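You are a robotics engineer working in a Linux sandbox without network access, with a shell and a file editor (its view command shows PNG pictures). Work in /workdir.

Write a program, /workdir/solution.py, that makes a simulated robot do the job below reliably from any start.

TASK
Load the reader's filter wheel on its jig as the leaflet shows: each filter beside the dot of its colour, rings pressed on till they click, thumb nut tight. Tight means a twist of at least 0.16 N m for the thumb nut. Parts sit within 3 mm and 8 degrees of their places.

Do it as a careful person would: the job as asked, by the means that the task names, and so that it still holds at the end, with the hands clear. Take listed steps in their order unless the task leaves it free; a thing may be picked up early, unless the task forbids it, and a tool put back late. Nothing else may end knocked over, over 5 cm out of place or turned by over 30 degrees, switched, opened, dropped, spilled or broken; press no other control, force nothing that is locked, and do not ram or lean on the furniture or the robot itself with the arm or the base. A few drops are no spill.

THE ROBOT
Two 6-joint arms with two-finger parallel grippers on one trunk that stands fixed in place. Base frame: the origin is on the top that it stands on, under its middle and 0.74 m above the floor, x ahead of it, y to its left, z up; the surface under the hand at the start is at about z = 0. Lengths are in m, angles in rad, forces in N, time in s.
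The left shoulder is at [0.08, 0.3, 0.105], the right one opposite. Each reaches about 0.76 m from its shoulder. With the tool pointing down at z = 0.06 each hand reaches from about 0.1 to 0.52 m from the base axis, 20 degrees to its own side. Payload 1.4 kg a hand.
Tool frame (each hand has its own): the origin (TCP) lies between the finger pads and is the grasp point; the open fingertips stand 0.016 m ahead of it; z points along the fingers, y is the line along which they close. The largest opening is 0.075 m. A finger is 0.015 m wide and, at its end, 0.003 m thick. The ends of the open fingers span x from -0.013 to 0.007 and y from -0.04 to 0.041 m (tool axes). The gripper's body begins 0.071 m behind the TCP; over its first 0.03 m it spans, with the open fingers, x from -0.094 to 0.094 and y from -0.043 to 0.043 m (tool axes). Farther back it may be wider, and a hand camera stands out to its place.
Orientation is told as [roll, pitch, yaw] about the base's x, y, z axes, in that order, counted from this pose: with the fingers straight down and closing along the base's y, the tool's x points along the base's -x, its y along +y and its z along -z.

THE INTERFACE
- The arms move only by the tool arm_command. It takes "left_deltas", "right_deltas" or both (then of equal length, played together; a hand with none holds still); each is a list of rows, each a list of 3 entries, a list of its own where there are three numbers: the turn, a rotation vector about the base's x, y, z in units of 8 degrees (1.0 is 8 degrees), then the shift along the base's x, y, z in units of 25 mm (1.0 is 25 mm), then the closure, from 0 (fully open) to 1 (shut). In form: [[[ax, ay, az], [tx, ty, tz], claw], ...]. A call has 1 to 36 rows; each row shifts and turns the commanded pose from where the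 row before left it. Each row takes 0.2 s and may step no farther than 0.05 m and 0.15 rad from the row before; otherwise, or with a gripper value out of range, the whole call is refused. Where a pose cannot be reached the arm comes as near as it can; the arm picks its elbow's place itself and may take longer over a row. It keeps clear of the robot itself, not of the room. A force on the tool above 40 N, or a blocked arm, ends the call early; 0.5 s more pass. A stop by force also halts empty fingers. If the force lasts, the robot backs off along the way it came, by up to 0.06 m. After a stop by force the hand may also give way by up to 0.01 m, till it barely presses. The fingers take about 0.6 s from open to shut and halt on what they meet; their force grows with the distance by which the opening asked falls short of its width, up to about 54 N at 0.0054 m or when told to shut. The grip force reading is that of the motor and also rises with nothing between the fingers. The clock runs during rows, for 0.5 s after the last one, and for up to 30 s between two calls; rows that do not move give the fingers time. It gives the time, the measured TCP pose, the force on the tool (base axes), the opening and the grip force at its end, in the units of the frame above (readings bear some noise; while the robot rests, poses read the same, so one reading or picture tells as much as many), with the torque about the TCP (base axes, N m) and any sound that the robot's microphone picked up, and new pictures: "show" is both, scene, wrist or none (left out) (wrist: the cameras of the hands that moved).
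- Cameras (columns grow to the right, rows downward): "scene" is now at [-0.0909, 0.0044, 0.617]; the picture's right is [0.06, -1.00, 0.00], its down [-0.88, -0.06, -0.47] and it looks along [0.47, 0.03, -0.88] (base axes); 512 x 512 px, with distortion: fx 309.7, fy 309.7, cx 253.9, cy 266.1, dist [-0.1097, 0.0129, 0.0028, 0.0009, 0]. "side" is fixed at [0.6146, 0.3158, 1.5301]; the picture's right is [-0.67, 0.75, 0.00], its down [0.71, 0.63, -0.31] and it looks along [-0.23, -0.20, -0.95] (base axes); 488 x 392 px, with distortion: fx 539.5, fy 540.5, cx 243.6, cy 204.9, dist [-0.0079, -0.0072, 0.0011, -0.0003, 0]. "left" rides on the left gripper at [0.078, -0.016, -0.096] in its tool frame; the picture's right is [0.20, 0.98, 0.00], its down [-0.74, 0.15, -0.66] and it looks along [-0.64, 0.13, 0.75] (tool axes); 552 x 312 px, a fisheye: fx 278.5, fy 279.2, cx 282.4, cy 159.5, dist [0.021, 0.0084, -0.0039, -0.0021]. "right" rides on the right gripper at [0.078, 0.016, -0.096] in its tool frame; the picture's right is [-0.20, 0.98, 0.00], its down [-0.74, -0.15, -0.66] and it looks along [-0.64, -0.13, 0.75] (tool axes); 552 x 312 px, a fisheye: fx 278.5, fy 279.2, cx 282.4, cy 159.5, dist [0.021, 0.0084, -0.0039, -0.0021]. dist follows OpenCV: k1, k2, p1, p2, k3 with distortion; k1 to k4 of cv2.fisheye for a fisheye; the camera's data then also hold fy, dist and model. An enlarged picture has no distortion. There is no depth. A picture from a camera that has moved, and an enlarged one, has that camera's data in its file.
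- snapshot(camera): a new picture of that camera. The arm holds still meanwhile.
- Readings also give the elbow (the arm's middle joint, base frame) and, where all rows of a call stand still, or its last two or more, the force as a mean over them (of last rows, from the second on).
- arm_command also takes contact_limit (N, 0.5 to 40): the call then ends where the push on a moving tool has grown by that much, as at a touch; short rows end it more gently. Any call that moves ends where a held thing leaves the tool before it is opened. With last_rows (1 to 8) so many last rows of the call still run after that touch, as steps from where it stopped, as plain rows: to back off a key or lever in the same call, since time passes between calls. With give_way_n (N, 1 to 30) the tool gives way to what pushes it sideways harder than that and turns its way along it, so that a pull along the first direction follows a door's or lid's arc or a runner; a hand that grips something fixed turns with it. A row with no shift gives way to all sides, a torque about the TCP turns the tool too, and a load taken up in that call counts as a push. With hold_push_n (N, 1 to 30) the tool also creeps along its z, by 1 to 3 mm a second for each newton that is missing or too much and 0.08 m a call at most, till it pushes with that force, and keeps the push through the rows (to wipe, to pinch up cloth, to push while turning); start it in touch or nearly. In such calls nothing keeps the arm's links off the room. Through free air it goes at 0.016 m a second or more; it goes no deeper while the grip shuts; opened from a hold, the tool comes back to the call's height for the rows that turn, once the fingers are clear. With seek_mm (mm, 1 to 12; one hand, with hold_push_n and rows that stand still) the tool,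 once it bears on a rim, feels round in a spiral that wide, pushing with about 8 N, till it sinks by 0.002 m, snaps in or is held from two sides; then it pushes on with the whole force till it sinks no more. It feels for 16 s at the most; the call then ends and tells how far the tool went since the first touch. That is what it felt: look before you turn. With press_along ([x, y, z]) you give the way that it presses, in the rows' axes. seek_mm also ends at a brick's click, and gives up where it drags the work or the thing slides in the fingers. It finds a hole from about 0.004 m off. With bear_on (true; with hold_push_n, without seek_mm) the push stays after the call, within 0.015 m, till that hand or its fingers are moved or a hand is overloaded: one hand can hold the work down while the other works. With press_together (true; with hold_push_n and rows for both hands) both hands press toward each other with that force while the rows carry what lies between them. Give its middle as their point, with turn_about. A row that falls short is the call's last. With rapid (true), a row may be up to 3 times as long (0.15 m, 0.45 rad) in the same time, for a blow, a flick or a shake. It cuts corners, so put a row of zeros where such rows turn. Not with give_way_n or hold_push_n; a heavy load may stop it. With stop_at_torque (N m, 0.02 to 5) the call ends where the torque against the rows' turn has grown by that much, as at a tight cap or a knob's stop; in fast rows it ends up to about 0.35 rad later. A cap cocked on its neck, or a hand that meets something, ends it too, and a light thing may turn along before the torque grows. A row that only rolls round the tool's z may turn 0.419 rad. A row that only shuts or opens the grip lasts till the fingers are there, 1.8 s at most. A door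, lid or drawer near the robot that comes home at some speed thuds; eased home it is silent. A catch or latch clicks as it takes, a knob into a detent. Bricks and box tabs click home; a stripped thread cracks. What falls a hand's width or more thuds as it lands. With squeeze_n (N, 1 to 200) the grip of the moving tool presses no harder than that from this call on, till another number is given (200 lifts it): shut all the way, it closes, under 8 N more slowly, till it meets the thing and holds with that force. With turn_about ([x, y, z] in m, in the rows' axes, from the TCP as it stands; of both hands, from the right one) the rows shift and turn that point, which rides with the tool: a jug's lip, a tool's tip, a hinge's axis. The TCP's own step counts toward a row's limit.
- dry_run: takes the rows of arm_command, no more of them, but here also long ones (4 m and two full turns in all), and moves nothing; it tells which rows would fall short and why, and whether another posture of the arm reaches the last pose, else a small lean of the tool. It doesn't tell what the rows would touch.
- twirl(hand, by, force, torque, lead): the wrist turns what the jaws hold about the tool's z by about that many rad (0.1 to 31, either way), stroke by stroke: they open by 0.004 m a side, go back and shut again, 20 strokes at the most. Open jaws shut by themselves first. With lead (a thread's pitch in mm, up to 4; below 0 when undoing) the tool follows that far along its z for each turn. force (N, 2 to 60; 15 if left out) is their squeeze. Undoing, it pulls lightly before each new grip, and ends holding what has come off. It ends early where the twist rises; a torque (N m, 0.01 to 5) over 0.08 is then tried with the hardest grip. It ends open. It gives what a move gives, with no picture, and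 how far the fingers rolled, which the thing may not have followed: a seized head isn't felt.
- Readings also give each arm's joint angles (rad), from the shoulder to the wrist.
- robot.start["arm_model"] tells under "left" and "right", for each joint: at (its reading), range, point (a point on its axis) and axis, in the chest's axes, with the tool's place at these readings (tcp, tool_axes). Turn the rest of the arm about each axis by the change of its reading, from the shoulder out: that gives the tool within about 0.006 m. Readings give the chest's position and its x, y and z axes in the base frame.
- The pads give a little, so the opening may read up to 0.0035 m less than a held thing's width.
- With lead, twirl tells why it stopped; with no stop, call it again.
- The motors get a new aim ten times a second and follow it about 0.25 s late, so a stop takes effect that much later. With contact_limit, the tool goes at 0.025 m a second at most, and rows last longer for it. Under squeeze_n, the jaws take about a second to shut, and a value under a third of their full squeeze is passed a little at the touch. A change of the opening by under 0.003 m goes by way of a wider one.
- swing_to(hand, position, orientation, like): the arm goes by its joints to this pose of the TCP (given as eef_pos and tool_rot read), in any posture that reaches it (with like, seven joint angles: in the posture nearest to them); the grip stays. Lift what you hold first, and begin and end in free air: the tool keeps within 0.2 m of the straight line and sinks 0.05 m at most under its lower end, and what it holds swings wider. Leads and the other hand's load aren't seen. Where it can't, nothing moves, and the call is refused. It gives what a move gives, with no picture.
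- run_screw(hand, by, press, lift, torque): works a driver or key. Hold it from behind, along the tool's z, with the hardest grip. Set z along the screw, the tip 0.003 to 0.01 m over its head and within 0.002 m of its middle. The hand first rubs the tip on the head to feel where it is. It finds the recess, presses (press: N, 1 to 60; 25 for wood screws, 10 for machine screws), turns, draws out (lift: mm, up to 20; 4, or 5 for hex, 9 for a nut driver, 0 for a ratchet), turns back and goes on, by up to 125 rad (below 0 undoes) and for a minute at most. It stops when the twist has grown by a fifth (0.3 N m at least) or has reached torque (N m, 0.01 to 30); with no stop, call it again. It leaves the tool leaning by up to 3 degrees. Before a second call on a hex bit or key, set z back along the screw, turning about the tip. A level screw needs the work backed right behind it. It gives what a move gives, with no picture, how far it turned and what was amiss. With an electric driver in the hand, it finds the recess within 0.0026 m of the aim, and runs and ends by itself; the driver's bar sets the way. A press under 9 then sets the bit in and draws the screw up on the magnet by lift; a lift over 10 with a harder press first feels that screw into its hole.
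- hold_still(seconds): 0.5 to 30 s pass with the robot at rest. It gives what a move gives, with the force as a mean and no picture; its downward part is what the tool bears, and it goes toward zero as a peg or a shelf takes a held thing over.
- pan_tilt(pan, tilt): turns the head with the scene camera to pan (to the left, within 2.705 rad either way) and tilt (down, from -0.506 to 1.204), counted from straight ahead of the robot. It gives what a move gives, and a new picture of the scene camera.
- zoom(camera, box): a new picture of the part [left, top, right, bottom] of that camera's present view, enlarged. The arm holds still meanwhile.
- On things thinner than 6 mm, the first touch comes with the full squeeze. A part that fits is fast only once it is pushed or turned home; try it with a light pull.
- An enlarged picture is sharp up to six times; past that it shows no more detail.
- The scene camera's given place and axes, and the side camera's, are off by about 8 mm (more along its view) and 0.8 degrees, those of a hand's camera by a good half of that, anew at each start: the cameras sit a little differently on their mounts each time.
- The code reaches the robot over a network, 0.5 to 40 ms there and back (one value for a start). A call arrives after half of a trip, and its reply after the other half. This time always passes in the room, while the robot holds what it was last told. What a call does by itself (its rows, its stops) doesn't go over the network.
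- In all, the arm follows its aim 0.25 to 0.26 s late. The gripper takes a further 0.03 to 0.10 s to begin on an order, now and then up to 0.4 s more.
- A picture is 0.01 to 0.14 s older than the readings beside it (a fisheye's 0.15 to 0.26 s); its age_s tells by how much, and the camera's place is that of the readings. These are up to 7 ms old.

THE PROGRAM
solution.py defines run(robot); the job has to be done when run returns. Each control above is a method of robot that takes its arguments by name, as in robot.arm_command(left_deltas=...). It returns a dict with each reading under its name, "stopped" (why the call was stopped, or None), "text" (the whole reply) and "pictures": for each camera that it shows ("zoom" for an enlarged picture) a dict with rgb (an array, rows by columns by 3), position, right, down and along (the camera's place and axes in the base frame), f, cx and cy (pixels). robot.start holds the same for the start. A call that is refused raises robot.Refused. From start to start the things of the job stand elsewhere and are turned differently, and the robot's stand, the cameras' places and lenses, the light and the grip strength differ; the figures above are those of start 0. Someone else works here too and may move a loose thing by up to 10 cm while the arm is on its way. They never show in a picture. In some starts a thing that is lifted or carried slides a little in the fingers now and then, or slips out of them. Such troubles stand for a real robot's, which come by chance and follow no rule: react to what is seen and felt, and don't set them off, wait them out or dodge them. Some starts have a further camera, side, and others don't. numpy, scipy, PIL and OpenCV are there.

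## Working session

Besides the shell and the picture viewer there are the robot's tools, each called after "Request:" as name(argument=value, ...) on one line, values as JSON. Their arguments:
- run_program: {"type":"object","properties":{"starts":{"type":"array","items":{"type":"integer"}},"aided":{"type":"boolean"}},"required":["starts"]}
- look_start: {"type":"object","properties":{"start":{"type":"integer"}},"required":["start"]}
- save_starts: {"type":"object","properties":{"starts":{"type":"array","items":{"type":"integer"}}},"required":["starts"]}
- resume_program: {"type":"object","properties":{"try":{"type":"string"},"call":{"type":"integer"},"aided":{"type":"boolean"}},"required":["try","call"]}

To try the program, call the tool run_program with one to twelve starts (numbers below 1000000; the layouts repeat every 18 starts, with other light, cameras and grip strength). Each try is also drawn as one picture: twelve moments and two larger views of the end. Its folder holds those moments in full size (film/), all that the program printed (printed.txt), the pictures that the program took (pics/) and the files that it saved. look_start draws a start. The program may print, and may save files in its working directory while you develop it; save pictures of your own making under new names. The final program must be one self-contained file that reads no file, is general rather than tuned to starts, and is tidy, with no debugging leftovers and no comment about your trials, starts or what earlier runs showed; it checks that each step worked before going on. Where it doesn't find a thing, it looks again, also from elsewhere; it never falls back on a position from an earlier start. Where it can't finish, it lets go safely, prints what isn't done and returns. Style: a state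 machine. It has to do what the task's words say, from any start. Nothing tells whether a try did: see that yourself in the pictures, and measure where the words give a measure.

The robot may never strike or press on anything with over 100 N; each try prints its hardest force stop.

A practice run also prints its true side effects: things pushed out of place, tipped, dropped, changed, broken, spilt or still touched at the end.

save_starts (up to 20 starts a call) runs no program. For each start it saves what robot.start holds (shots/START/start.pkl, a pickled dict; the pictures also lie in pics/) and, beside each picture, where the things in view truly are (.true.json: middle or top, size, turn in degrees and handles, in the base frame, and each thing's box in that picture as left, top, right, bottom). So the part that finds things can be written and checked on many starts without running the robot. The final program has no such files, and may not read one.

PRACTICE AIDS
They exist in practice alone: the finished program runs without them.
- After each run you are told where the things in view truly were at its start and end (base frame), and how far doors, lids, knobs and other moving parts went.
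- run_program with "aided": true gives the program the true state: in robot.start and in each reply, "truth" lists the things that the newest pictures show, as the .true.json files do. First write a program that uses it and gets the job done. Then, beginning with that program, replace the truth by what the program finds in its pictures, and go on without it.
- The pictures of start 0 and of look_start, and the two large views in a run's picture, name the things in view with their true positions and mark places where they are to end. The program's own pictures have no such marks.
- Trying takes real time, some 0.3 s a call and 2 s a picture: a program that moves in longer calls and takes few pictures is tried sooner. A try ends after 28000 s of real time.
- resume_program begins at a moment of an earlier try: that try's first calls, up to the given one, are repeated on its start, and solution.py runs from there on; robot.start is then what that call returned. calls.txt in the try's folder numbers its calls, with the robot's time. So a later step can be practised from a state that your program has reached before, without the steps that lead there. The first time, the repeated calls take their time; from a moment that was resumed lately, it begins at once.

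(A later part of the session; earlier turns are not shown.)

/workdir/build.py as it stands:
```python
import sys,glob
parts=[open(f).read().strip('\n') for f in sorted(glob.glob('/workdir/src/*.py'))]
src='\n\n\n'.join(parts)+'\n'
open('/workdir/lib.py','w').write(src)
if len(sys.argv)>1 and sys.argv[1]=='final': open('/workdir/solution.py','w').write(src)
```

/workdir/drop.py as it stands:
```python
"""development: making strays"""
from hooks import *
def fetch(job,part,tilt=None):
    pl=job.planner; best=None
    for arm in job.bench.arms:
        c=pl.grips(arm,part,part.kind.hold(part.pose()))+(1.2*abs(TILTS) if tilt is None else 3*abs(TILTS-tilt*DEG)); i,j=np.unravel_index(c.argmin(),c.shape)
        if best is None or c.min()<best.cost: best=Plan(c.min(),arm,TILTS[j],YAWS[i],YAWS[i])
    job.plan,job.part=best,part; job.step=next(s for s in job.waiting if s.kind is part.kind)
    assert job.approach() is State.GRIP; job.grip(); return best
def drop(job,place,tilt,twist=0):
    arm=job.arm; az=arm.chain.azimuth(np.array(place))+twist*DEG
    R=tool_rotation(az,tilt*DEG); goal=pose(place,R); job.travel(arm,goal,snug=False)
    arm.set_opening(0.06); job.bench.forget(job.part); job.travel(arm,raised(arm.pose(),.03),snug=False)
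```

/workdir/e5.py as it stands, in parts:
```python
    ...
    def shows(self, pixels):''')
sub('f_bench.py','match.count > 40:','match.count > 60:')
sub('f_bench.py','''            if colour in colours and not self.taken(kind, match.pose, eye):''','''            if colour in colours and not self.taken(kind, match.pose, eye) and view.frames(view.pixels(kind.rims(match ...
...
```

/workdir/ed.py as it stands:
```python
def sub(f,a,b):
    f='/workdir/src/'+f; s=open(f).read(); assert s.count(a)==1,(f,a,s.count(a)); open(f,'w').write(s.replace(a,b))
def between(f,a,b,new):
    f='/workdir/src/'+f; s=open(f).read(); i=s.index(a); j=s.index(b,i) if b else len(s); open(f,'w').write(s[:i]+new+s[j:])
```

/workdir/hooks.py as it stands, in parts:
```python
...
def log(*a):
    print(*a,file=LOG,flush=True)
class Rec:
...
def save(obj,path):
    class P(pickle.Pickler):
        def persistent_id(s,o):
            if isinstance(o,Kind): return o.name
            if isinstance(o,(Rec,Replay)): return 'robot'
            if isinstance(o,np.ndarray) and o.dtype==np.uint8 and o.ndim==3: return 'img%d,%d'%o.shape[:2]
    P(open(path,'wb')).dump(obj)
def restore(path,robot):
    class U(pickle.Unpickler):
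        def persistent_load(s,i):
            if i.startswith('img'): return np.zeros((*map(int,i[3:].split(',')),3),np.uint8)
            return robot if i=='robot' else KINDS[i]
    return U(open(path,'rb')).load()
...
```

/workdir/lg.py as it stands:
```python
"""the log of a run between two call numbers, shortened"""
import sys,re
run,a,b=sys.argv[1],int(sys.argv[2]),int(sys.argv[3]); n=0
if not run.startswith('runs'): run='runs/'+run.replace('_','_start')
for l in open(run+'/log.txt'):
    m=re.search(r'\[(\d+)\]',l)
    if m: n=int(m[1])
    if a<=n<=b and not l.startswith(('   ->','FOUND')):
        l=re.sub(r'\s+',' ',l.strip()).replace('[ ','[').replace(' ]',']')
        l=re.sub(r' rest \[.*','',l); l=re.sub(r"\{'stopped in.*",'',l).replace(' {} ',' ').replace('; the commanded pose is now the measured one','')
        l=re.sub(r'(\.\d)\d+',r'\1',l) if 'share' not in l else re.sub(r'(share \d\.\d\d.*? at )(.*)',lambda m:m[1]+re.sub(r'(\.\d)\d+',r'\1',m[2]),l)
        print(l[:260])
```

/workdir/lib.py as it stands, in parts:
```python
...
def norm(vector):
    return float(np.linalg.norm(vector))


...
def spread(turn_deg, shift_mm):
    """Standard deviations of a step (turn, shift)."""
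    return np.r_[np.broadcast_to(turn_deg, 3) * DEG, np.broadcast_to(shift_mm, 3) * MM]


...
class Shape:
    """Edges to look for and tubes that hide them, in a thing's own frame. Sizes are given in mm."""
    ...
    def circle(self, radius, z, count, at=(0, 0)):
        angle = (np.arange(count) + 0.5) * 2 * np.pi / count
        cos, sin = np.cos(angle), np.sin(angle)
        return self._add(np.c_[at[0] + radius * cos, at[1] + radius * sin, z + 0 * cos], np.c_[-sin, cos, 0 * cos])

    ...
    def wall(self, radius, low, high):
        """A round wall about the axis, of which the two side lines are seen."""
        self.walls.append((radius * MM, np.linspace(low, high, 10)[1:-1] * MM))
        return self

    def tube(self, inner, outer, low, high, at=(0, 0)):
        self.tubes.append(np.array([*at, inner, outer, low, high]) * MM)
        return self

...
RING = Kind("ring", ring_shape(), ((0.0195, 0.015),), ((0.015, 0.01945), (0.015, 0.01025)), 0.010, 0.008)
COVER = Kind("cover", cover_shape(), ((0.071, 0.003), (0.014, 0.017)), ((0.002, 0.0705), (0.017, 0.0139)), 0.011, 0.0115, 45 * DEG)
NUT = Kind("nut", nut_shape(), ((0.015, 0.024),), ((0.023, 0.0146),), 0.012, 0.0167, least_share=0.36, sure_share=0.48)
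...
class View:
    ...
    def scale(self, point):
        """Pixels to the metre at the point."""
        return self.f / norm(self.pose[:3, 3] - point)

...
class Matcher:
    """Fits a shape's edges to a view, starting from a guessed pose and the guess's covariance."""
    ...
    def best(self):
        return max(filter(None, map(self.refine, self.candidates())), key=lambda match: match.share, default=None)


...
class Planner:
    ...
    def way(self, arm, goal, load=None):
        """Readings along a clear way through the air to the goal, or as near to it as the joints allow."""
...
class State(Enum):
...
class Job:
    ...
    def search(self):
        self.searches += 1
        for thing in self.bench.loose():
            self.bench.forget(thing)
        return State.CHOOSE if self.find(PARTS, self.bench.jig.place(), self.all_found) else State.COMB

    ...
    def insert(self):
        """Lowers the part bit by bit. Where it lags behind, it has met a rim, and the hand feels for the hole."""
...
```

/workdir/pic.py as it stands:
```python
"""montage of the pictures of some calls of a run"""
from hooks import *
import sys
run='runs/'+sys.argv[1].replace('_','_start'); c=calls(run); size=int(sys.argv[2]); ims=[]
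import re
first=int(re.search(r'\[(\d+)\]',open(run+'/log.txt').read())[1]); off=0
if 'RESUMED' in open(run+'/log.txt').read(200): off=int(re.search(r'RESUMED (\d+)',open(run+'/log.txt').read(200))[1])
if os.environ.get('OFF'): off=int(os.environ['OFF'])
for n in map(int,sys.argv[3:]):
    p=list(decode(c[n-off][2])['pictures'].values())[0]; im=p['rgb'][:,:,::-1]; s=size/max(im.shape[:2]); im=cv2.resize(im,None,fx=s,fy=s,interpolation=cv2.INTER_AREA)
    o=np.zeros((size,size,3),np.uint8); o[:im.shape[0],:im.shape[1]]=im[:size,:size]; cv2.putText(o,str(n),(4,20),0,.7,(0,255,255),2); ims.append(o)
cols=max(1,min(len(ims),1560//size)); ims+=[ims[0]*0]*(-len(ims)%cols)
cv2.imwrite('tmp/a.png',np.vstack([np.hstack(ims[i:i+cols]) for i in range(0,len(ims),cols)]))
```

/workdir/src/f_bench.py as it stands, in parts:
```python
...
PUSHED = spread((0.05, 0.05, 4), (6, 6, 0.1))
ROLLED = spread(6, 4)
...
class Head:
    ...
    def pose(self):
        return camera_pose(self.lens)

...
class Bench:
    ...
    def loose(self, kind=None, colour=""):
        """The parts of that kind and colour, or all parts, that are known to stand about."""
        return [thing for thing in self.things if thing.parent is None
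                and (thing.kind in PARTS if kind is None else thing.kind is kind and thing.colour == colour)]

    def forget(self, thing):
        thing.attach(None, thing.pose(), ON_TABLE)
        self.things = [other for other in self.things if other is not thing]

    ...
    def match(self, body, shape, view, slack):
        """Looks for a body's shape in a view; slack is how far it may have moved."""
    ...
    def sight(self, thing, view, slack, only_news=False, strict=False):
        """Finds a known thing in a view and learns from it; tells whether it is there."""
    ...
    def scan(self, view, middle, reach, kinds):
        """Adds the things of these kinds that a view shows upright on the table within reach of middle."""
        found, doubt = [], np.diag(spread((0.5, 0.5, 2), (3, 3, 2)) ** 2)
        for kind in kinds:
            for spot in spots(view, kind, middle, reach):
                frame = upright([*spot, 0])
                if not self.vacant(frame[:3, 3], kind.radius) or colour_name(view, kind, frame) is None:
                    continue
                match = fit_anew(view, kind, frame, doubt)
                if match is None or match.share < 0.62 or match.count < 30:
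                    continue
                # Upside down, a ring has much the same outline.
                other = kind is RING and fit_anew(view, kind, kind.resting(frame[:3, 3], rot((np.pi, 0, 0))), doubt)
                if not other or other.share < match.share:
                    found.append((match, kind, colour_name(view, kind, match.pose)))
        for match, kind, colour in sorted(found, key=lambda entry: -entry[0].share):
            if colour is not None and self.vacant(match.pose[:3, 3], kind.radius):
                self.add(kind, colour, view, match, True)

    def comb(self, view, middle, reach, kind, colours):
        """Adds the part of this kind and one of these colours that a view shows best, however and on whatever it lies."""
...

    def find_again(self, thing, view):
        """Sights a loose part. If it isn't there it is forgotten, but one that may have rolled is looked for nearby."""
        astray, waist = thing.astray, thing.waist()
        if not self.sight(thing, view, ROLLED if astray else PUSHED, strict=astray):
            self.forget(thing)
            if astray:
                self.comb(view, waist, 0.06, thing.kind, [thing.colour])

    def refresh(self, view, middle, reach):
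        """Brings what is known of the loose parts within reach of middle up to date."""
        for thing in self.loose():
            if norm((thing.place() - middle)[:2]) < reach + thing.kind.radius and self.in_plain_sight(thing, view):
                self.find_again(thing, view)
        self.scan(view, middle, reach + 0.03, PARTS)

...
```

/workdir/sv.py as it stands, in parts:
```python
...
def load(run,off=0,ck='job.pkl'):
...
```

```bash
cd /workdir && grep -E "match filter" runs/041_start12/log.txt | awk '{s=$0; gsub(/[\[\]]/," "); if ($9>380 && $9<420 && $10>160 && $10<200) print substr(s,1,110)}'; python3 lg.py 041_12 212 233 | cut -c1-220
```

```text
  [137] match filter share 0.54 n 85 at [391.08 174.25  -0.35] d [-0.16  0.11  0.  ] [ 0.13  0.22 -0.35] rest 
  [137] match filter share 0.47 n 74 at [405.69 180.81  -0.57] d [-0.13  0.12 -0.  ] [-0.27 -0.23 -0.57] rest 
  [139] match filter share 0.55 n 88 at [400.97 181.8    3.57] d [-0.21  0.08 -0.  ] [11.02  5.77  3.57] rest 
  [143] match filter share 0.45 n 71 at [390.68 174.26  -0.07] d [ 0.04  0.08 -0.  ] [-0.28  0.23 -0.07] rest 
  [143] match filter share 0.44 n 69 at [405.55 180.88  -0.76] d [-0.1  -0.05  0.  ] [-0.41 -0.15 -0.76] rest 
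  [144] match filter share 0.57 n 49 at [390.03 173.7    0.43] d [-0.07  0.05  0.  ] [ 2.08 -2.33  0.43] rest 
  [147] match filter share 0.61 n 95 at [390.5  173.87  -0.22] d [-0.07  0.09 -0.  ] [ 0.55 -0.16 -0.22] rest 
  [147] match filter share 0.46 n 73 at [405.29 180.65  -0.4 ] d [-0.16  0.03  0.  ] [ 0.33 -0.38 -0.4 ] rest 
  [149] match filter share 0.59 n 93 at [391.48 178.07   0.55] d [-0.2   0.12  0.  ] [1.52 1.04 0.55] rest [-1
  [153] match filter share 0.58 n 91 at [390.52 174.19  -0.01] d [-0.11  0.11  0.  ] [ 0.57  0.16 -0.01] rest 
  [153] match filter share 0.40 n 62 at [405.55 180.9   -0.8 ] d [-0.09 -0.01 -0.  ] [-0.41 -0.14 -0.8 ] rest 
  [154] match filter share 0.64 n 56 at [390.05 173.72   0.28] d [-0.12  0.01  0.  ] [ 2.09 -3.31  0.28] rest 
  [233] match filter share 0.38 n 59 at [405.38 179.32   0.08] d [-0.02 -0.08 -0.06] [13.81  4.53  0.08] rest 
  [233] match filter share 0.34 n 53 at [405.68 179.28  -0.23] d [-0.06  0.08 -0.1 ] [14.12  4.5  -0.23] rest 
  [233] match filter share 0.40 n 62 at [408.29 180.53  -0.6 ] d [ 0.02 -0.03 -0.  ] [ 1.73 -0.26 -0.6 ] rest 
  [272] match filter share 0.49 n 76 at [392.21 175.82  -0.52] d [-0.07  0.15 -0.  ] [ 0.03  1.02 -0.52] rest 
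  [272] match filter share 0.51 n 79 at [406.51 182.24  -0.75] d [-0.18  0.03 -0.  ] [ 0.32 -0.57 -0.75] rest 
  [273] match filter share 0.56 n 88 at [403.2  181.07   4.15] d [-0.2   0.09 -0.  ] [11.02  5.27  4.15] rest 
  [278] match filter share 0.49 n 77 at [392.5  175.12   0.04] d [-0.13  0.12  0.  ] [0.32 0.32 0.04] rest [-2
  [278] match filter share 0.48 n 75 at [407.34 181.73  -1.02] d [-0.1   0.04 -0.  ] [ 0.15 -0.07 -1.02] rest 
  [283] match filter share 0.51 n 80 at [392.04 175.59  -0.69] d [-0.09  0.15  0.  ] [-0.14 -0.21 -0.69] rest 
  [283] match filter share 0.47 n 74 at [406.9  182.72  -1.15] d [-0.15 -0.05  0.  ] [-0.28 -0.09 -1.15] rest 
  [284] match filter share 0.57 n 90 at [391.94 175.47  -0.35] d [-0.02  0.02 -0.  ] [-0.24 -0.33 -0.35] rest 
  [288] match filter share 0.59 n 92 at [392.47 175.28  -0.2 ] d [-0.14  0.09 -0.  ] [ 0.28  0.48 -0.2 ] rest 
  [288] match filter share 0.42 n 66 at [406.95 182.17  -0.46] d [-0.11  0.02  0.  ] [-0.23  0.37 -0.46] rest 
  [289] match filter share 0.66 n 52 at [391.76 174.99  -0.03] d [-0.04  0.05  0.  ] [ 1.57 -3.81 -0.03] rest 
  [292] match filter share 0.34 n 52 at [402.95 180.91   0.11] d [ 0.08 -0.07  0.12] [11.23  5.95  0.11] rest 
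  [292] match filter share 0.36 n 55 at [401.67 181.22   1.85] d [ 0.1  -0.03  0.08] [9.95 6.26 1.85] rest [-0
  [292] match filter share 0.32 n 50 at [406.37 181.26  -0.12] d [-0.08  0.04  0.  ] [ 0.65  0.3  -0.12] rest 
  [295] match filter share 0.57 n 89 at [392.06 175.03  -0.13] d [-0.07  0.06  0.  ] [-0.11  0.32 -0.13] rest 
  [295] match filter share 0.51 n 79 at [407.11 182.03  -0.87] d [-0.11  0.03 -0.  ] [-0.06 -0.69 -0.87] rest 
  [297] match filter share 0.59 n 93 at [402.94 181.9    3.7 ] d [-0.21  0.12 -0.  ] [10.77  6.19  3.7 ] rest 
  [301] match filter share 0.47 n 74 at [391.76 175.26  -0.09] d [ 0.06  0.05 -0.  ] [-0.41  0.55 -0.09] rest 
  [301] match filter share 0.43 n 67 at [406.88 181.79  -0.83] d [-0.12 -0.01  0.  ] [-0.29  0.07 -0.83] rest 
  [302] match filter share 0.64 n 56 at [391.53 174.75   0.35] d [-0.14  0.07  0.  ] [ 2.36 -2.96  0.35] rest 
  [305] match filter share 0.35 n 54 at [404.86 179.43  -0.13] d [ 0.05 -0.09  0.05] [13.07  4.68 -0.13] rest 
  [305] match filter share 0.37 n 57 at [403.22 180.74   0.26] d [-0.12 -0.03 -0.07] [11.43  5.99  0.26] rest 
  [305] match filter share 0.36 n 55 at [406.53 181.2   -0.12] d [-0.06  0.    0.  ] [ 0.74  0.45 -0.12] rest 
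  [308] match filter share 0.54 n 85 at [392.05 175.21  -0.3 ] d [-0.08  0.11  0.  ] [ 0.06  0.62 -0.3 ] rest 
  [308] match filter share 0.45 n 71 at [406.69 181.81  -0.72] d [-0.08  0.02 -0.  ] [-0.31  0.22 -0.72] rest 
  [310] match filter share 0.57 n 90 at [393.81 177.93   0.51] d [-0.13  0.08 -0.  ] [1.82 1.34 0.51] rest [ 1
  [314] match filter share 0.56 n 88 at [392.08 175.22  -0.05] d [-0.19  0.15  0.  ] [ 0.09  0.62 -0.05] rest 
  [314] match filter share 0.50 n 78 at [406.7  181.46  -0.83] d [-0.05  0.06  0.  ] [-0.29 -0.13 -0.83] rest 
  [315] match filter share 0.60 n 52 at [391.32 174.45   0.35] d [-0.17  0.03  0.  ] [ 2.33 -3.14  0.35] rest 
  [318] match filter share 0.62 n 97 at [391.95 174.9   -0.3 ] d [-0.14  0.11 -0.  ] [-0.04  0.31 -0.3 ] rest 
  [318] match filter share 0.46 n 73 at [406.66 181.52  -0.67] d [-0.25  0.02 -0.  ] [-0.33 -0.07 -0.67] rest 
  [320] match filter share 0.65 n 103 at [393.56 178.24   0.43] d [-0.08  0.15  0.  ] [1.56 1.65 0.43] rest [ 
  [328] match filter share 0.31 n 47 at [397.34 178.74  -0.13] d [ 0.01 -0.05  0.01] [ 3.51  0.39 -0.13] rest 
  [328] match filter share 0.34 n 52 at [405.59 180.14   0.38] d [-0.07 -0.14 -0.01] [11.76  1.8   0.38] rest 
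  [328] match filter share 0.33 n 52 at [406.63 180.91  -0.01] d [ 0.02 -0.03 -0.  ] [ 0.8   0.57 -0.01] rest 
  [331] match filter share 0.52 n 81 at [391.4  174.94  -0.15] d [ 0.04  0.03 -0.  ] [-0.41  0.47 -0.15] rest 
  [331] match filter share 0.48 n 75 at [406.38 181.73  -0.91] d [-0.15 -0.02  0.  ] [-0.43  0.27 -0.91] rest 
  [333] match filter share 0.56 n 88 at [403.06 182.04   3.54] d [-0.25  0.08  0.  ] [11.24  5.57  3.54] rest 
  [337] match filter share 0.55 n 86 at [392.03 175.26  -0.28] d [-0.21  0.2   0.  ] [ 0.21  0.79 -0.28] rest 
  [337] match filter share 0.44 n 69 at [406.48 181.59  -0.83] d [-0.1   0.03  0.  ] [-0.33  0.13 -0.83] rest 
  [338] match filter share 0.57 n 48 at [391.06 174.4    0.35] d [-0.13  0.01  0.  ] [ 2.24 -3.07  0.35] rest 
  [341] match filter share 0.58 n 91 at [391.22 174.53  -0.21] d [-0.04 -0.01  0.  ] [-0.6   0.07 -0.21] rest 
  [341] match filter share 0.47 n 74 at [406.29 181.63  -0.63] d [-0.11 -0.01  0.  ] [-0.53  0.16 -0.63] rest 
  [343] match filter share 0.53 n 85 at [403.06 181.83   3.8 ] d [-0.23  0.03 -0.  ] [11.25  5.37  3.8 ] rest 
  [347] match filter share 0.57 n 90 at [391.47 174.88  -0.  ] d [-0.02  0.05 -0.  ] [-0.35  0.41 -0.  ] rest 
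  [347] match filter share 0.43 n 67 at [406.51 181.75  -0.93] d [-0.09 -0.    0.  ] [-0.31  0.28 -0.93] rest 
  [348] match filter share 0.61 n 55 at [391.   174.74   0.47] d [-0.05  0.04  0.  ] [ 2.19 -2.73  0.47] rest 
  [362] match filter share 0.45 n 72 at [406.5  178.61   0.28] d [ 0.04  0.03 -0.  ] [1.69 0.14 0.28] rest [ 0
  [366] match filter share 0.38 n 60 at [402.38 179.74   3.53] d [-0.14  0.08 -0.  ] [11.55  5.4   3.53] rest 
  [366] match filter share 0.37 n 59 at [406.02 181.22  -0.66] d [-0.07  0.01 -0.  ] [-0.81 -0.12 -0.66] rest 
  [369] match filter share 0.88 n 133 at [410.43 183.32  10.94] d [ 0.1  -0.22 -0.18] [-0.62 -0.8  -0.21] rest
  [369] match filter share 0.87 n 132 at [410.68 184.01  11.98] d [ 0.09 -0.18 -0.12] [ 0.29  0.12 -0.12] rest
  [369] match filter share 0.43 n 61 at [399.93 178.46   6.71] d [ 0.16 -0.07 -0.  ] [6.87 3.35 6.71] rest [ 0
  [371] match filter share 0.90 n 133 at [409.75 183.72  12.09] d [-0.09  0.18  0.05] [-0.66 -0.18  0.01] rest
  [375] match filter share 0.88 n 80 at [409.62 184.98  37.43] d [ 0.04 -0.06 -0.01] [-0.22 -0.15  0.26] rest 
[212] match filter share 0.43 n 65 at [217.9 -250.8 2.0] d [-0.0 0.1 0.] [7.8 -1.3 2.0]
[212] comb filter at [280.0 -217.5 10.] cpu 2.0 ('green filter', array([217.6, -251.1, 11.6]), 'lean 90 az 70')
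=== [212] CHOOSE
PLAN green filter at pocket 4 <- green filter [214.6 -259.3 11.6] left lean 90 cost 2.7 tilt 44 pick -110 put None cpu 5.4
=== [212] APPROACH green filter at pocket 4
[214] t=452.9 left rows 56 at [241.8 -179.7 92.6] yaw -110 lean 43.9 open 37.7 lag 1.4 0.2 F [0.4 -0.7 0.3] M [0.0, 0.0, -0.0]
[215] match filter share 0.92 n 137 at [209.7 -261.2 13.3] d [-0.8 0.3 0.1] [-4.8 -1.8 1.7]
[215] match filter share 0.83 n 99 at [175.9 -312.7 -0.0] d [-0.1 -0.0 -0.8] [-1.4 1.3 -0.]
[215] match filter share 0.92 n 138 at [214.7 -260.5 12.7] d [-0.4 0.1 0.4] [-0.2 -1.2 -0.4]
[215] match filter share 0.25 n 35 at [228.0 -221.9 0.7] d [-0.0 0.1 -0.] [-0.6 -0.5 0.7]
[215] match filter share 0.41 n 52 at [191.9 -279.6 9.9] d [0.1 -0.0 0.] [-0.7 -8.2 9.9]
[216] t=456.5 left rows 14 at [220.4 -242.1 53.3] yaw -110 lean 44.0 open 37.7 lag 2.4 0.2 F [0.3 0.2 1.] M [0.0, 0.0, 0.0]
[217] match filter share 0.85 n 122 at [214.3 -259.9 13.2] d [0.8 -0.3 0.3] [-0.8 -0.4 0.0]
=== [217] GRIP green filter at pocket 4
[218] t=458.4 left rows 6 at [219.7 -242.6 21.0] yaw -110 lean 43.8 open 37.7 lag 2.6 0.2 F [0.7 -2.6 0.2] M [0.0, -0.0, -0.0]
[219] t=459.6 left rows 3 at [219.2 -243.9 22.7] yaw -110 lean 44.0 open 37.7 lag 1.2 0.0 F [-1.7 2.4 -1.1] M [-0.0, 0.0, -0.0]
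[220] t=460.7 left rows 3 at [220.3 -243.4 22.4] yaw -110 lean 44.0 open 37.7 lag 0.7 0.0 F [-0.9 1.3 -0.6] M [-0.0, -0.0, 0.0]
[221] t=461.9 left rows 2 at [220.4 -243.4 22.4] yaw -110 lean 44.0 open 23.3 lag 0.5 0.0 F [-0.6 1.8 0.1] M [-0.0, -0.0, 0.0]
[222] t=463.6 left rows 6 at [218.7 -242.9 49.1] yaw -110 lean 43.9 open 23.3 lag 1.7 0.1 F [1.1 -3.5 -0.2] M [-0.0, 0.0, 0.0]
[223] match filter share 0.91 n 82 at [212.8 -258.6 39.9] d [0.0 -0.1 -0.2] [-0.0 0.1 0.2]
=== [223] SET_DOWN green filter at pocket 4
HALT slant -46 (array([180., -40., 0.]), 'cost 0.9 yaw 20 tilt -36 pitch 0')
[225] t=475.6 left rows 39 at [186.4 -37.5 49.4] yaw 20 lean 35.7 open 23.3 lag 1.2 0.4 F [-0.5 0.3 1.1] M [0.0, -0.0, 0.0]
[226] match filter share 0.81 n 65 at [180.1 -39.6 29.2] d [-1.1 5.1 0.5] [-1.4 -0.2 -1.9]
[227] t=477.3 left rows 5 at [189.0 -37.4 28.2] yaw 20 lean 35.7 open 23.3 lag 1.8 0.4 F [-1.6 0.6 0.1] M [0.0, 0.0, 0.0]
[228] t=478.8 left rows 5 at [186.9 -37.3 21.4] yaw 20 lean 36.6 open 23.3 lag 2.7 0.8 F [1. -0.2 2.5] M [0.0, -0.0, -0.0]
[229] t=479.9 left rows 3 at [187.3 -37.0 21.6] yaw 20 lean 36.9 open 23.3 lag 0.6 0.4 F [-1.9 1.8 1.2] M [-0.0, 0.0, 0.0]
[230] t=481.1 left rows 2 at [187.4 -37.3 21.5] yaw 20 lean 36.8 open 38.4 lag 0.5 0.2 F [1.6 -1.2 -0.2] M [0.0, 0.0, 0.0]
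[231] t=482.9 left rows 6 at [186.5 -37.1 46.1] yaw 20 lean 36.8 open 38.4 lag 3.4 0.1 F [0.3 0.2 -1.4] M [-0.0, -0.0, -0.0]
=== [231] CHOOSE
PLAN orange filter at pocket 6 <- orange filter [391.5 174.7 -0.] left cost 0.6 tilt 4 pick -20 put -40 cpu 3.2
=== [231] APPROACH orange filter at pocket 6
[232] t=492.0 left rows 27 at [384.2 176.8 97.1] yaw -20 lean 4.0 open 38.4 lag 1.6 0.2 F [0.9 -0.7 0.3] M [0.0, 0.0, 0.0]
[233] match filter share 0.38 n 59 at [405.3 179.3 0.0] d [-0.0 -0.0 -0.0] [13.8 4.5 0.0]
[233] match filter share 0.34 n 53 at [405.6 179.2 -0.2] d [-0.0 0.0 -0.1] [14.1 4.5 -0.2]
[233] match filter share 0.40 n 62 at [408.2 180.5 -0.6] d [0.0 -0.0 -0.] [1.7 -0.2 -0.6]
[233] match nut share 0.46 n 50 at [398.3 182.8 0.1] d [0.0 0.1 -0.] [1.7 0.0 0.1]
=== [233] CHOOSE
PLAN green filter at pocket 4 <- green filter [179.4 -40.0 0.] left cost 0.7 tilt 12 pick -70 put -30 cpu 2.2
=== [233] APPROACH green filter at pocket 4
```

```bash
cd /workdir && cat > ss.py <<'EOF'
"""shares at which things were found in the survey, and at the first look of the approach"""
import sys,re,collections,numpy as np
np.set_printoptions(precision=2,suppress=True,linewidth=200)
D=collections.defaultdict(list); A=collections.defaultdict(list)
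for run in sys.argv[1:]:
    M=[]; st=None
    for l in open(run+'/log.txt'):
        m=re.match(r'=== \[(\d+)\] (\w+) ?(.*)',l)
        if m: st=m[2]; kind=next((k for k in('wheel','filter','ring','cover','nut') if k in m[3]),None); first=True
        m=re.search(r'\[(\d+)\] match (\w+) share (\S+) n (\d+) at \[(.*?)\]',l)
        if m and st=='SURVEY': M.append((m[2],float(m[3]),np.array(m[5].split(),float),m[1]))
        if m and st=='APPROACH' and m[2]==kind and first: A[kind].append((float(m[3]),run[5:].replace('start',''),m[1])); first=False
        m=re.match(r'FOUND (?:\w+ )?(\w+) \[(.*?)\]',l)
        if m and st=='SURVEY':
            p=np.array(m[2].split(),float); D[m[1]].append((max(s for k,s,q,n in M if k==m[1] and np.linalg.norm(q-p)<12),run[5:].replace('start','')))
for T in D,A:
  for k in T: print(k,len(T[k]),np.percentile([x[0] for x in T[k]],[0,10,50,100]),sorted(T[k])[:6])
EOF
python3 ss.py runs/03[78]_start*
```

```text
Traceback (most recent call last):
  File "/workdir/ss.py", line 15, in <module>
    p=np.array(m[2].split(),float); D[m[1]].append((max(s for k,s,q,n in M if k==m[1] and np.linalg.norm(q-p)<12),run[5:].replace('start','')))
                                                    ~~~^^^^^^^^^^^^^^^^^^^^^^^^^^^^^^^^^^^^^^^^^^^^^^^^^^^^^^^^^^
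ValueError: max() iterable argument is empty
```

```bash
cd /workdir && sed -i 's/max(s for k,s,q,n in M if k==m\[1\] and np.linalg.norm(q-p)<12)/max([s for k,s,q,n in M if k==m[1] and np.linalg.norm(q-p)<25]+[0])/' ss.py && python3 ss.py runs/03[78]_start*
```

```text
jig 11 [0.72 0.79 0.93 0.97] [(0.72, '037_12'), (0.79, '037_14'), (0.9, '037_15'), (0.91, '038_12'), (0.91, '038_3'), (0.93, '037_13')]
ring 66 [0.85 0.9  0.95 1.  ] [(0.85, '037_11'), (0.85, '038_3'), (0.88, '038_3'), (0.89, '037_11'), (0.89, '037_16'), (0.89, '038_12')]
nut 11 [0.95 0.96 0.98 0.99] [(0.95, '037_16'), (0.96, '037_1'), (0.96, '037_11'), (0.97, '038_3'), (0.98, '037_12'), (0.98, '037_13')]
filter 70 [0.8  0.84 0.86 0.93] [(0.8, '037_1'), (0.82, '037_11'), (0.82, '037_11'), (0.82, '037_13'), (0.82, '037_2'), (0.83, '038_12')]
wheel 11 [0.69 0.79 0.8  0.89] [(0.69, '037_11'), (0.79, '038_3'), (0.8, '037_12'), (0.8, '037_2'), (0.8, '037_9'), (0.8, '038_12')]
cover 11 [0.71 0.72 0.75 0.97] [(0.71, '037_11'), (0.72, '037_2'), (0.73, '037_14'), (0.74, '037_15'), (0.74, '038_3'), (0.75, '037_12')]
wheel 11 [0.74 0.75 0.82 0.94] [(0.74, '037_16', '31'), (0.75, '038_3', '31'), (0.78, '037_9', '31'), (0.82, '037_1', '31'), (0.82, '037_12', '32'), (0.82, '037_14', '32')]
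filter 71 [0.69 0.82 0.88 1.  ] [(0.69, '038_3', '155'), (0.77, '037_13', '163'), (0.78, '037_11', '185'), (0.78, '038_3', '135'), (0.8, '037_15', '117'), (0.81, '038_12', '66')]
ring 76 [0.84 0.9  0.95 0.99] [(0.84, '037_11', '222'), (0.87, '038_12', '310'), (0.87, '038_3', '173'), (0.89, '037_11', '240'), (0.89, '037_9', '185'), (0.89, '037_9', '277')]
cover 10 [0.95 0.96 0.97 1.  ] [(0.95, '037_14', '300'), (0.96, '038_3', '292'), (0.97, '037_11', '335'), (0.97, '037_16', '301'), (0.97, '037_9', '316'), (0.98, '037_1', '294')]
nut 10 [0.89 0.91 0.94 0.98] [(0.89, '037_11', '354'), (0.91, '037_16', '326'), (0.92, '037_13', '321'), (0.92, '037_2', '352'), (0.93, '037_9', '335'), (0.94, '037_1', '315')]
```

```bash
cd /workdir && for r in runs/03[78]_start*; do n=$(sed -n '1,/CHOOSE/p' $r/log.txt | grep -c "FOUND.*filter"); if [ $n != 6 ]; then echo $r; sed -n '1,/CHOOSE/p' $r/log.txt | grep "FOUND.*filter"; fi; done
```

```text
runs/037_start11
FOUND red filter [250.34 328.38  -0.  ] -0.1
FOUND purple filter [187.44 369.76   0.  ] -0.0
FOUND blue filter [197.54 462.79  -0.  ] -0.0
FOUND orange filter [236.77 278.69   0.  ] -0.0
FOUND green filter [312.54 177.67   0.  ] -0.1
FOUND yellow filter [213.67 137.87  -0.01] -0.1
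FOUND green filter [306.72 156.6    0.02] -0.3
FOUND yellow filter [209.13 116.28  -0.01] -0.3
FOUND orange filter [234.79 259.57   0.  ] -0.8
FOUND red filter [245.96 308.75  -0.05] -0.4
```

```bash
cd /workdir && cat > /tmp/e.py <<'EOF'
import sys; sys.path.insert(0,'/workdir')
from ed import *
sub('f_bench.py','if match is None or match.share < 0.62 or match.count < 30:','if match is None or match.share < (0.62 if kind.radius > 0.05 else 0.72) or match.count < 30:')
between('f_bench.py','    def find_again(','    def refresh(','''    def find_again(self, thing, view):
        """Sights a loose part. If it isn't there as it was, it is forgotten and looked for nearby, lying any way."""
        waist = thing.waist()
        if not self.sight(thing, view, ROLLED if thing.astray else PUSHED, strict=thing.astray):
            self.forget(thing)
            self.comb(view, waist, 0.04, thing.kind, [thing.colour])

''')
EOF
python3 /tmp/e.py && python3 build.py && cat > solution.py <<'EOF'
import sys
sys.path.insert(0,'/workdir')
from drop import *
def run(robot):
    N=267
    log("RESUMED",N); robot=Rec(robot); robot.n=Rec.count=N; job=restore(f'/workdir/runs/038_start12/ck{N}.pkl',robot)
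    b=job.bench
    for kind,place,tilt,tw in ((RING,(0.25,-0.15,0.12),75,0),(RING,(0.30,0.2,0.16),80,0),(RING,(0.40,-0.22,0.07),60,0),(NUT,(0.22,0.1,0.09),70,0),(COVER,(0.40,0.32,0.12),40,0)):
        fetch(job,b.loose(kind)[0],-25 if kind is not COVER else 0); drop(job,place,tilt,tw)
    try: job.run(State.SEARCH)
    finally: save(job,'job.pkl')
EOF
```

```text
(no output)
```

Request:
resume_program(try="038_start12", call=267)

```text
start 12: the program crashed; ended at 707 s after 43 calls; force stops 0; side effects: none; picture: runs/042_start12/film.png
truly, at the start (base frame, m): filter wheel middle [0.323, 0.224, 0.013], turned 178.0 degrees; purple filter middle [0.425, -0.259, 0.009], turned -110.0 degrees; blue filter middle [0.266, -0.019, 0.009], turned 44.0 degrees; green filter middle [0.336, -0.353, 0.009], turned -29.0 degrees; yellow filter middle [0.176, -0.313, 0.009], turned -40.0 degrees; orange filter middle [0.266, -0.212, 0.009], turned -174.0 degrees; red filter middle [0.202, 0.055, 0.009], turned 40.0 degrees; dust cover middle [0.596, 0.338, 0.009], turned -92.0 degrees; retaining ring middle [0.334, -0.115, 0.008], turned 127.0 degrees; retaining ring middle [0.404, -0.184, 0.008], turned -77.0 degrees; retaining ring middle [0.369, -0.273, 0.008], turned -174.0 degrees; retaining ring middle [0.452, -0.095, 0.008], turned 102.0 degrees; retaining ring middle [0.468, -0.199, 0.008], turned -78.0 degrees; retaining ring middle [0.554, -0.272, 0.008], turned -25.0 degrees; thumb nut middle [0.465, 0.204, 0.012], turned 31.0 degrees; red sample tube middle [0.268, -0.431, 0.065], turned -90.0 degrees
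truly, at the end (base frame, m): filter wheel middle [0.387, 0.02, 0.027], turned -91.0 degrees; purple filter middle [0.386, -0.032, 0.026], turned -90.0 degrees; blue filter middle [0.431, -0.006, 0.026], turned 64.0 degrees; green filter middle [0.432, 0.046, 0.026], turned 21.0 degrees; yellow filter middle [0.387, 0.072, 0.026], turned 49.0 degrees; orange filter middle [0.342, 0.047, 0.026], turned -144.0 degrees; red filter middle [0.341, -0.006, 0.026], turned 148.0 degrees; dust cover middle [0.596, 0.338, 0.009], turned -92.0 degrees; retaining ring middle [0.342, 0.047, 0.03], turned 147.0 degrees; retaining ring middle [0.342, -0.005, 0.03], turned -47.0 degrees; retaining ring middle [0.432, -0.006, 0.03], turned -154.0 degrees; retaining ring middle [0.206, 0.106, 0.019], turned -48.0 degrees; retaining ring middle [0.339, -0.234, 0.008], turned 7.0 degrees; retaining ring middle [0.37, 0.192, 0.008], turned -5.0 degrees; thumb nut middle [0.465, 0.204, 0.012], turned 31.0 degrees; wheel leaflet middle [0.622, -0.009, 0.133], turned -91.0 degrees
Traceback (most recent call last):
  File "solution.py", line 9, in run
    fetch(job,b.loose(kind)[0],-25 if kind is not COVER else 0); drop(job,place,tilt,tw)
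    ~~~~~^^^^^^^^^^^^^^^^^^^^^^^^^^^^^^^^^^^^^^^^^^^^^^^^^^^^^^
  File "/workdir/drop.py", line 9, in fetch
    assert job.approach() is State.GRIP; job.grip(); return best
           ^^^^^^^^^^^^^^^^^^^^^^^^^^^^
AssertionError
```

```bash
cd /workdir && python3 lg.py 042_12 300 312 | cut -c1-220; tail -3 runs/042_start12/calls.txt | cut -c1-200; ls runs/042_start12
```

```text
[300] t=675.9 right rows 6 at [469.2 -193.7 48.8] yaw 120 lean 26.0 open 37.6 lag 2.6 0.2 F [-0.1 -0.5 -0.1] M [-0.0, 0.0, 0.0]
[301] match ring share 0.92 n 126 at [472.0 -198.7 26.7] d [0.1 0. -0.0] [0.4 -0.8 0.2]
[302] t=683.1 right rows 32 at [396.7 -219.2 70.7] yaw 13 lean 59.8 open 37.6 lag 2.7 0.5 F [-1.8 -1. -0.2] M [0.0, 0.0, 0.0]
[303] t=684.2 right rows 2 at [397.5 -218.8 70.7] yaw 13 lean 59.9 open 59.7 lag 1.1 0.1 F [-0.8 -0.5 0.5] M [0.0, 0.0, 0.0]
[304] t=686.2 right rows 7 at [397.7 -216.9 100.1] yaw 13 lean 60.0 open 59.7 lag 1.4 0.1 F [0.3 -0.1 -0.9] M [0.0, -0.0, 0.0]
=== [304] APPROACH nut
[306] t=695.9 right rows 40 at [-1.7 -663.3 212.0] yaw -100 lean 30.4 open 59.7 lag 3.0 0.4 F [0.6 0.8 -0.7] M [-0.0, -0.0, 0.0]
[307] t=703.6 left rows 35 at [467.3 239.5 99.1] yaw 90 lean 26.0 open 43.3 lag 1.1 0.3 F [0.7 0. 1.1] M [-0.0, 0.0, 0.0]
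[308] match nut share 0.51 n 35 at [466.4 201.5 -1.6] d [0.1 0.1 0.3] [-0.0 -0.6 -1.5]
[308] match nut share 0.97 n 66 at [464.4 202.6 -17.1] d [0.4 0.4 1.4] [-2.0 0.4 -17.1]
[308] match nut share 0.91 n 64 at [465.9 200.5 -3.2] d [0.0 0.2 1.1] [-0.1 -0.2 -2.9]
[308] match filter share 0.34 n 52 at [366.5 189.3 0.4] d [-0.1 0.0 -0.] [-0.0 1.1 0.4]
[308] match ring share 0.84 n 173 at [370.5 188.4 10.4] d [-0.5 0.3 0.] [4. 1.2 10.4]
[308] match ring share 0.24 n 72 at [360.1 185.8 16.8] d [-0.0 -0.0 -0.] [-6.3 -1.3 1.8]
[309] t=707.2 left rows 13 at [467.2 205.8 55.6] yaw 90 lean 26.0 open 43.3 lag 0.4 0.3 F [-0.9 -0.9 1.5] M [-0.0, 0.0, 0.0]
[310] match nut share 0.30 n 27 at [468.2 204.8 0.9] d [0.0 -0.8 1.8] [0.9 3.7 1.3]
[310] match nut share 0.30 n 26 at [467.2 203.2 3.8] d [-0.4 0.3 -0.3] [-0.0 2.1 4.2]
308 703.6 s zoom
309 707.2 s arm_command
310 707.2 s zoom
calls.pkl
calls.txt
film
film.png
log.txt
ov
pics
printed.txt
solution.py
```

```bash
cd /workdir && python3 pic.py 042_12 760 308 310 && echo ok
```

```text
ok
```

View /workdir/tmp/a.png

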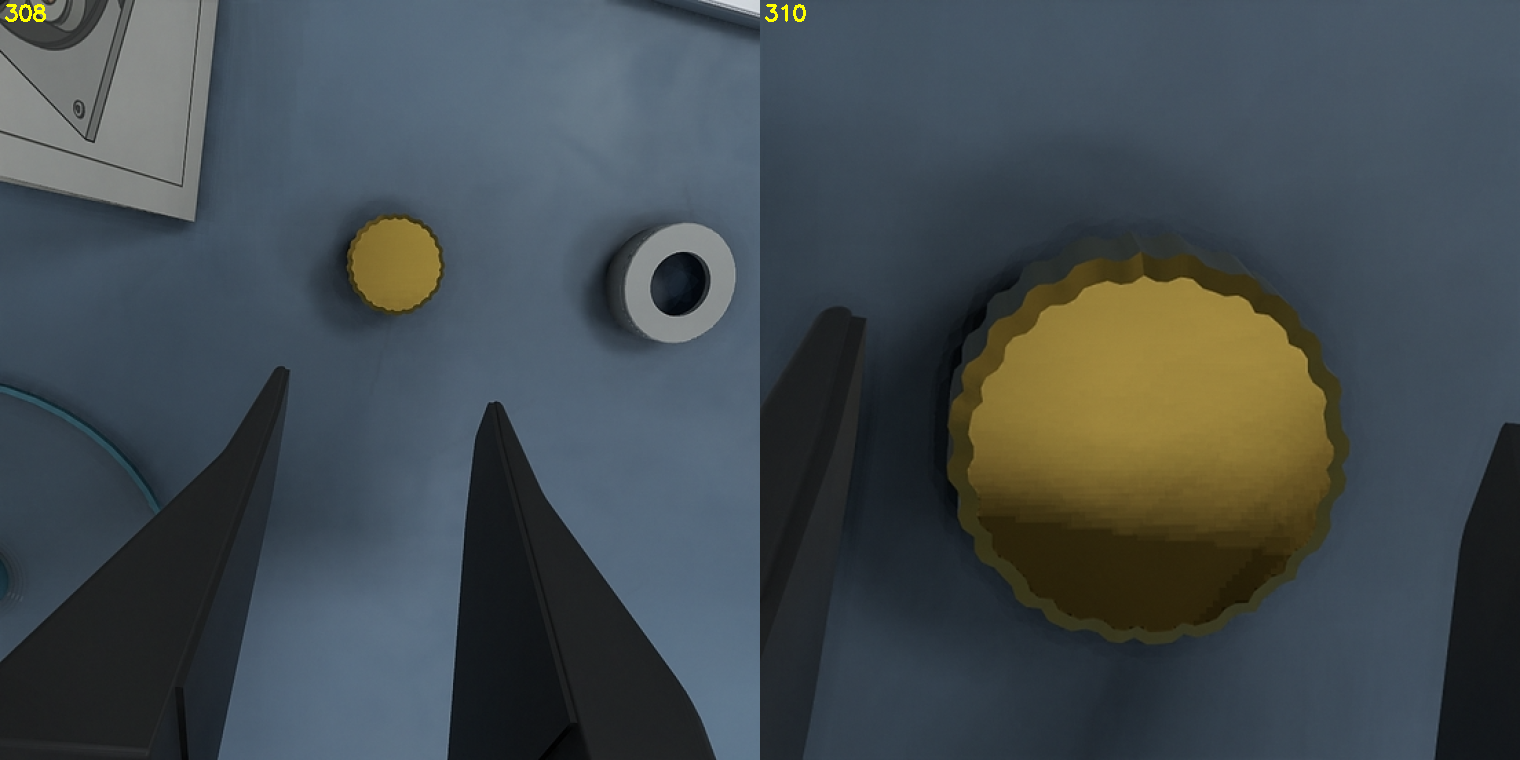

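```bash
cd /workdir && cat > t8.py <<'EOF'
"""nut fits on recorded views, old and new shape"""
from sv import *
import re,sys
hooks.log=lambda *a:None
old=NUT.shape
new=Shape().circle(13.35,24,56).circle(14.8,22.6,64).circle(14.8,10.8,64).circle(10.5,0.4,40).circle(4.2,0.3,20).wall(14.8,10.8,22.6).wall(10.5,0.4,10.4).tube(0,14.8,10.8,22.6).tube(0,10.5,0.4,11).tube(0,13.35,22,24)
for run,off,ck in (('038_12',0,'job.pkl'),('038_3',0,'job.pkl'),('042_12',267,'../038_start12/ck267.pkl')):
    job,view=load(run,off,ck); seen={}
    for l in open('runs/'+run.replace('_','_start')+'/log.txt'):
        m=re.search(r'\[(\d+)\] match nut share (\S+) n (\d+) at \[(.*?)\]',l)
        if m and float(m[2])>.25: seen.setdefault(int(m[1]),np.array(m[4].split(),float)*MM)
    for n,p in list(seen.items())[:14]:
        v=view(n); v.pose=v.camera.pose(); out=f'{run} {n} px/mm {v.scale(p)*MM:.1f}'
        for s in (old,new):
            m=Matcher(v,s,pose(p),np.diag(spread(1,3)**2)).best()
            out+=' | %.2f n %3d %s'%(m.share,m.count,((m.pose[:3,3]-p)*1e3).round(1)) if m else '| none'
        print(out)
EOF
python3 t8.py
```

```text
038_12 19 px/mm 1.2 | 0.98 n 120 [-12.8  -2.6  -7.4] | 0.89 n 145 [-12.9  -2.6  -7.3]
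038_12 23 px/mm 1.2 | 0.45 n  52 [0.7 0.7 0.2] | 0.47 n  77 [-6.6  2.2 -4.4]
038_12 73 px/mm 1.2 | 0.98 n 120 [ 1.7  0.3 -1.1] | 0.91 n 149 [ 1.1  0.2 -0.4]
038_12 77 px/mm 1.2 | 0.55 n  64 [ 1.6 -5.4  2.7] | 0.49 n  80 [ 0.4 -0.   1.3]
038_12 390 px/mm 2.1 | 0.98 n 122 [-0.2 -0.7  0.1] | 0.93 n 151 [-0.2 -0.7  0.1]
038_12 392 px/mm 8.1 | 0.57 n  71 [-0.6 -0.7  0. ] | 0.54 n  85 [-0.6 -0.7 -0. ]
038_12 396 px/mm 9.4 | 0.56 n  50 [-0.4 -0.1  0.2] | 0.61 n  67 [ 0.1 -0.1 -0.6]
038_12 398 px/mm 2.7 | 0.99 n  84 [-0.3 -0.8  0.1] | 0.96 n 101 [ 0.5 -0.4 -0.9]
038_12 400 px/mm 2.7 | 0.99 n  85 [-0.5 -0.1  0.4] | 0.99 n 105 [ 0.4  0.4 -0.6]
038_12 407 px/mm 2.7 | 0.96 n 120 [-0.6 -0.3  0.2] | 0.95 n 142 [ 0.1  0.1 -0.7]
038_12 413 px/mm 2.7 | 0.90 n 112 [-0.6  0.1  0.1] | 0.94 n 141 [ 0.2  0.5 -0.7]
038_12 418 px/mm 2.7 | 0.88 n 109 [-0.5  0.  -0.3] | 0.94 n 140 [ 0.4  0.6 -1.4]
038_12 423 px/mm 2.7 | 0.93 n 116 [-0.7 -0.3  0. ] | 0.96 n 143 [-0.2 -0.  -0.7]
038_12 429 px/mm 2.7 | 0.95 n 118 [-0.4 -0.3 -0.2] | 0.96 n 144 [ 0.2  0.1 -1. ]
038_3 19 px/mm 1.2 | 0.97 n 119 [ 0.7 -1.1 -2.9] | 0.87 n 144 [ 0.1 -1.1 -2.2]
038_3 21 px/mm 1.2 | 0.55 n  34 [-0.8 -1.3 -0.5] | 0.57 n  50 [-0.9 -1.3 -0.7]
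038_3 311 px/mm 2.1 | 0.94 n 117 [-0.3 -0.6 -0.2] | 0.90 n 147 [-0.3 -0.7 -0.3]
038_3 313 px/mm 8.2 | 0.57 n  71 [-0.6 -1.1 -0.2] | 0.52 n  83 [-0.3 -1.2 -0.6]
038_3 317 px/mm 9.5 | 0.51 n  44 [-0.8  0.1  0.7] | 0.60 n  63 [ 0.2 -0.2 -0.4]
038_3 319 px/mm 2.7 | 0.97 n  79 [-0.3 -1.1  0.3] | 0.95 n  95 [ 0.4 -0.7 -0.7]
038_3 321 px/mm 2.7 | 0.88 n  71 [-0.3 -0.1  0.3] | 0.93 n  92 [ 0.6  0.4 -0.7]
038_3 328 px/mm 2.7 | 0.93 n 109 [-0.6  0.1  0.1] | 0.94 n 136 [-0.4  0.2 -0.6]
038_3 334 px/mm 2.7 | 0.90 n 111 [-0.4  0.3 -0.1] | 0.87 n 132 [-0.4  0.4 -0.6]
038_3 340 px/mm 2.7 | 0.90 n 113 [-0.2  0.3 -0.1] | 0.92 n 140 [-0.3  0.3 -0.5]
038_3 345 px/mm 2.7 | 0.88 n 106 [-0.5  0.1 -0.1] | 0.88 n 129 [-0.3  0.1 -0.6]
038_3 351 px/mm 2.7 | 0.92 n 115 [-0.1  0.5 -0.4] | 0.95 n 144 [-0.3  0.3 -0.7]
038_3 356 px/mm 2.7 | 0.92 n 115 [-0.3  0.2  0.1] | 0.94 n 143 [-0.2  0.3 -0.4]
038_3 361 px/mm 2.7 | 0.91 n 113 [-0.4  0.2  0.1] | 0.92 n 139 [-0.2  0.4 -0.5]
042_12 308 px/mm 2.0 | 1.00 n  69 [ -2.3  -0.  -16.3] | 0.65 n  81 [-0.3 -0.1 -5.4]
042_12 310 px/mm 8.5 | 0.50 n  44 [-2.1 -2.7  1.2] | 0.48 n  68 [-2.1 -2.8  1.2]
```

```bash
cd /workdir && cat > /tmp/t.py <<'EOF'
import sys; sys.path.insert(0,'/workdir')
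from sv import *
import re
hooks.log=lambda *a:None
V=[]
for run,off,ck,ns in (('038_12',0,'job.pkl',(390,398,400,407,418,429)),('038_3',0,'job.pkl',(311,319,328,340,351)),('042_12',267,'../038_start12/ck267.pkl',(308,))):
    job,view=load(run,off,ck); seen={}
    for l in open('runs/'+run.replace('_','_start')+'/log.txt'):
        m=re.search(r'\[(\d+)\] match nut share (\S+) n (\d+) at \[(.*?)\]',l)
        if m and int(m[1]) in ns: seen.setdefault(int(m[1]),np.array(m[4].split(),float)*MM)
    for n,p in seen.items(): v=view(n); v.pose=v.camera.pose(); V.append((v,p))
for r,z in ((0,0),(13.35,24),(13.1,24),(12.9,24),(13.35,23.6),(13.1,23.6),(13.1,24.3)):
    s=Shape().circle(14.8,22.6,64).circle(14.8,10.8,64).circle(10.5,0.4,40).circle(4.2,0.3,20).wall(14.8,10.8,22.6).wall(10.5,0.4,10.4).tube(0,14.8,10.8,22.6).tube(0,10.5,0.4,11)
    if r: s.circle(r,z,56).tube(0,r,22,z)
    R=[Matcher(v,s,pose(p),np.diag(spread(1,3)**2)).best() for v,p in V]
    print(r,z,np.array([m.share for m in R]),np.array([m.pose[2,3]-p[2] for m,(v,p) in zip(R,V)])*1e3)
EOF
python3 /tmp/t.py; grep -h OFFSET runs/038_start12/log.txt | tail -2;  grep -h OFFSET runs/038_start3/log.txt | tail -2
```

```text
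0 0 [0.98 0.99 0.99 0.96 0.88 0.95 0.94 0.97 0.93 0.9  0.92 1.  ] [  0.08   0.09   0.36   0.17  -0.34  -0.18  -0.16   0.32   0.06  -0.11  -0.37 -16.33]
13.35 24 [0.93 0.96 0.99 0.95 0.94 0.96 0.9  0.95 0.94 0.92 0.95 0.65] [ 0.06 -0.89 -0.64 -0.7  -1.35 -0.95 -0.28 -0.7  -0.61 -0.53 -0.71 -5.44]
13.1 24 [0.91 0.97 0.97 0.97 0.95 0.98 0.86 0.94 0.93 0.9  0.91 0.58] [ 0.26 -0.74 -0.46 -0.55 -1.04 -0.78  0.1  -0.52 -0.45 -0.36 -0.52 -4.38]
12.9 24 [0.89 0.97 0.96 0.95 0.93 0.95 0.85 0.94 0.88 0.85 0.83 0.56] [ 0.31 -0.59 -0.3  -0.45 -0.85 -0.65  0.26 -0.29 -0.28 -0.25 -0.38 -4.2 ]
13.35 23.6 [0.91 0.86 0.84 0.84 0.81 0.85 0.85 0.83 0.86 0.84 0.88 1.  ] [ 0.58 -0.22  0.08 -0.22 -0.57 -0.41  0.32  0.11 -0.18 -0.02 -0.28  2.34]
13.1 23.6 [0.9  0.95 0.98 0.93 0.86 0.91 0.86 0.9  0.89 0.86 0.86 0.56] [ 0.49  0.05  0.4   0.04 -0.36 -0.14  0.45  0.35  0.08  0.18  0.03 -4.72]
13.1 24.3 [0.91 0.95 0.97 0.93 0.92 0.95 0.87 0.94 0.9  0.85 0.86 0.68] [-0.1  -1.34 -1.11 -1.09 -1.67 -1.28 -0.37 -1.12 -0.94 -0.8  -0.99 -5.14]
  OFFSET [-0.35 -0.12  2.18]
  OFFSET [-0.34 -0.12  1.71]
  OFFSET [-0.15  0.03  2.03]
  OFFSET [-0.14  0.03  1.57]
```

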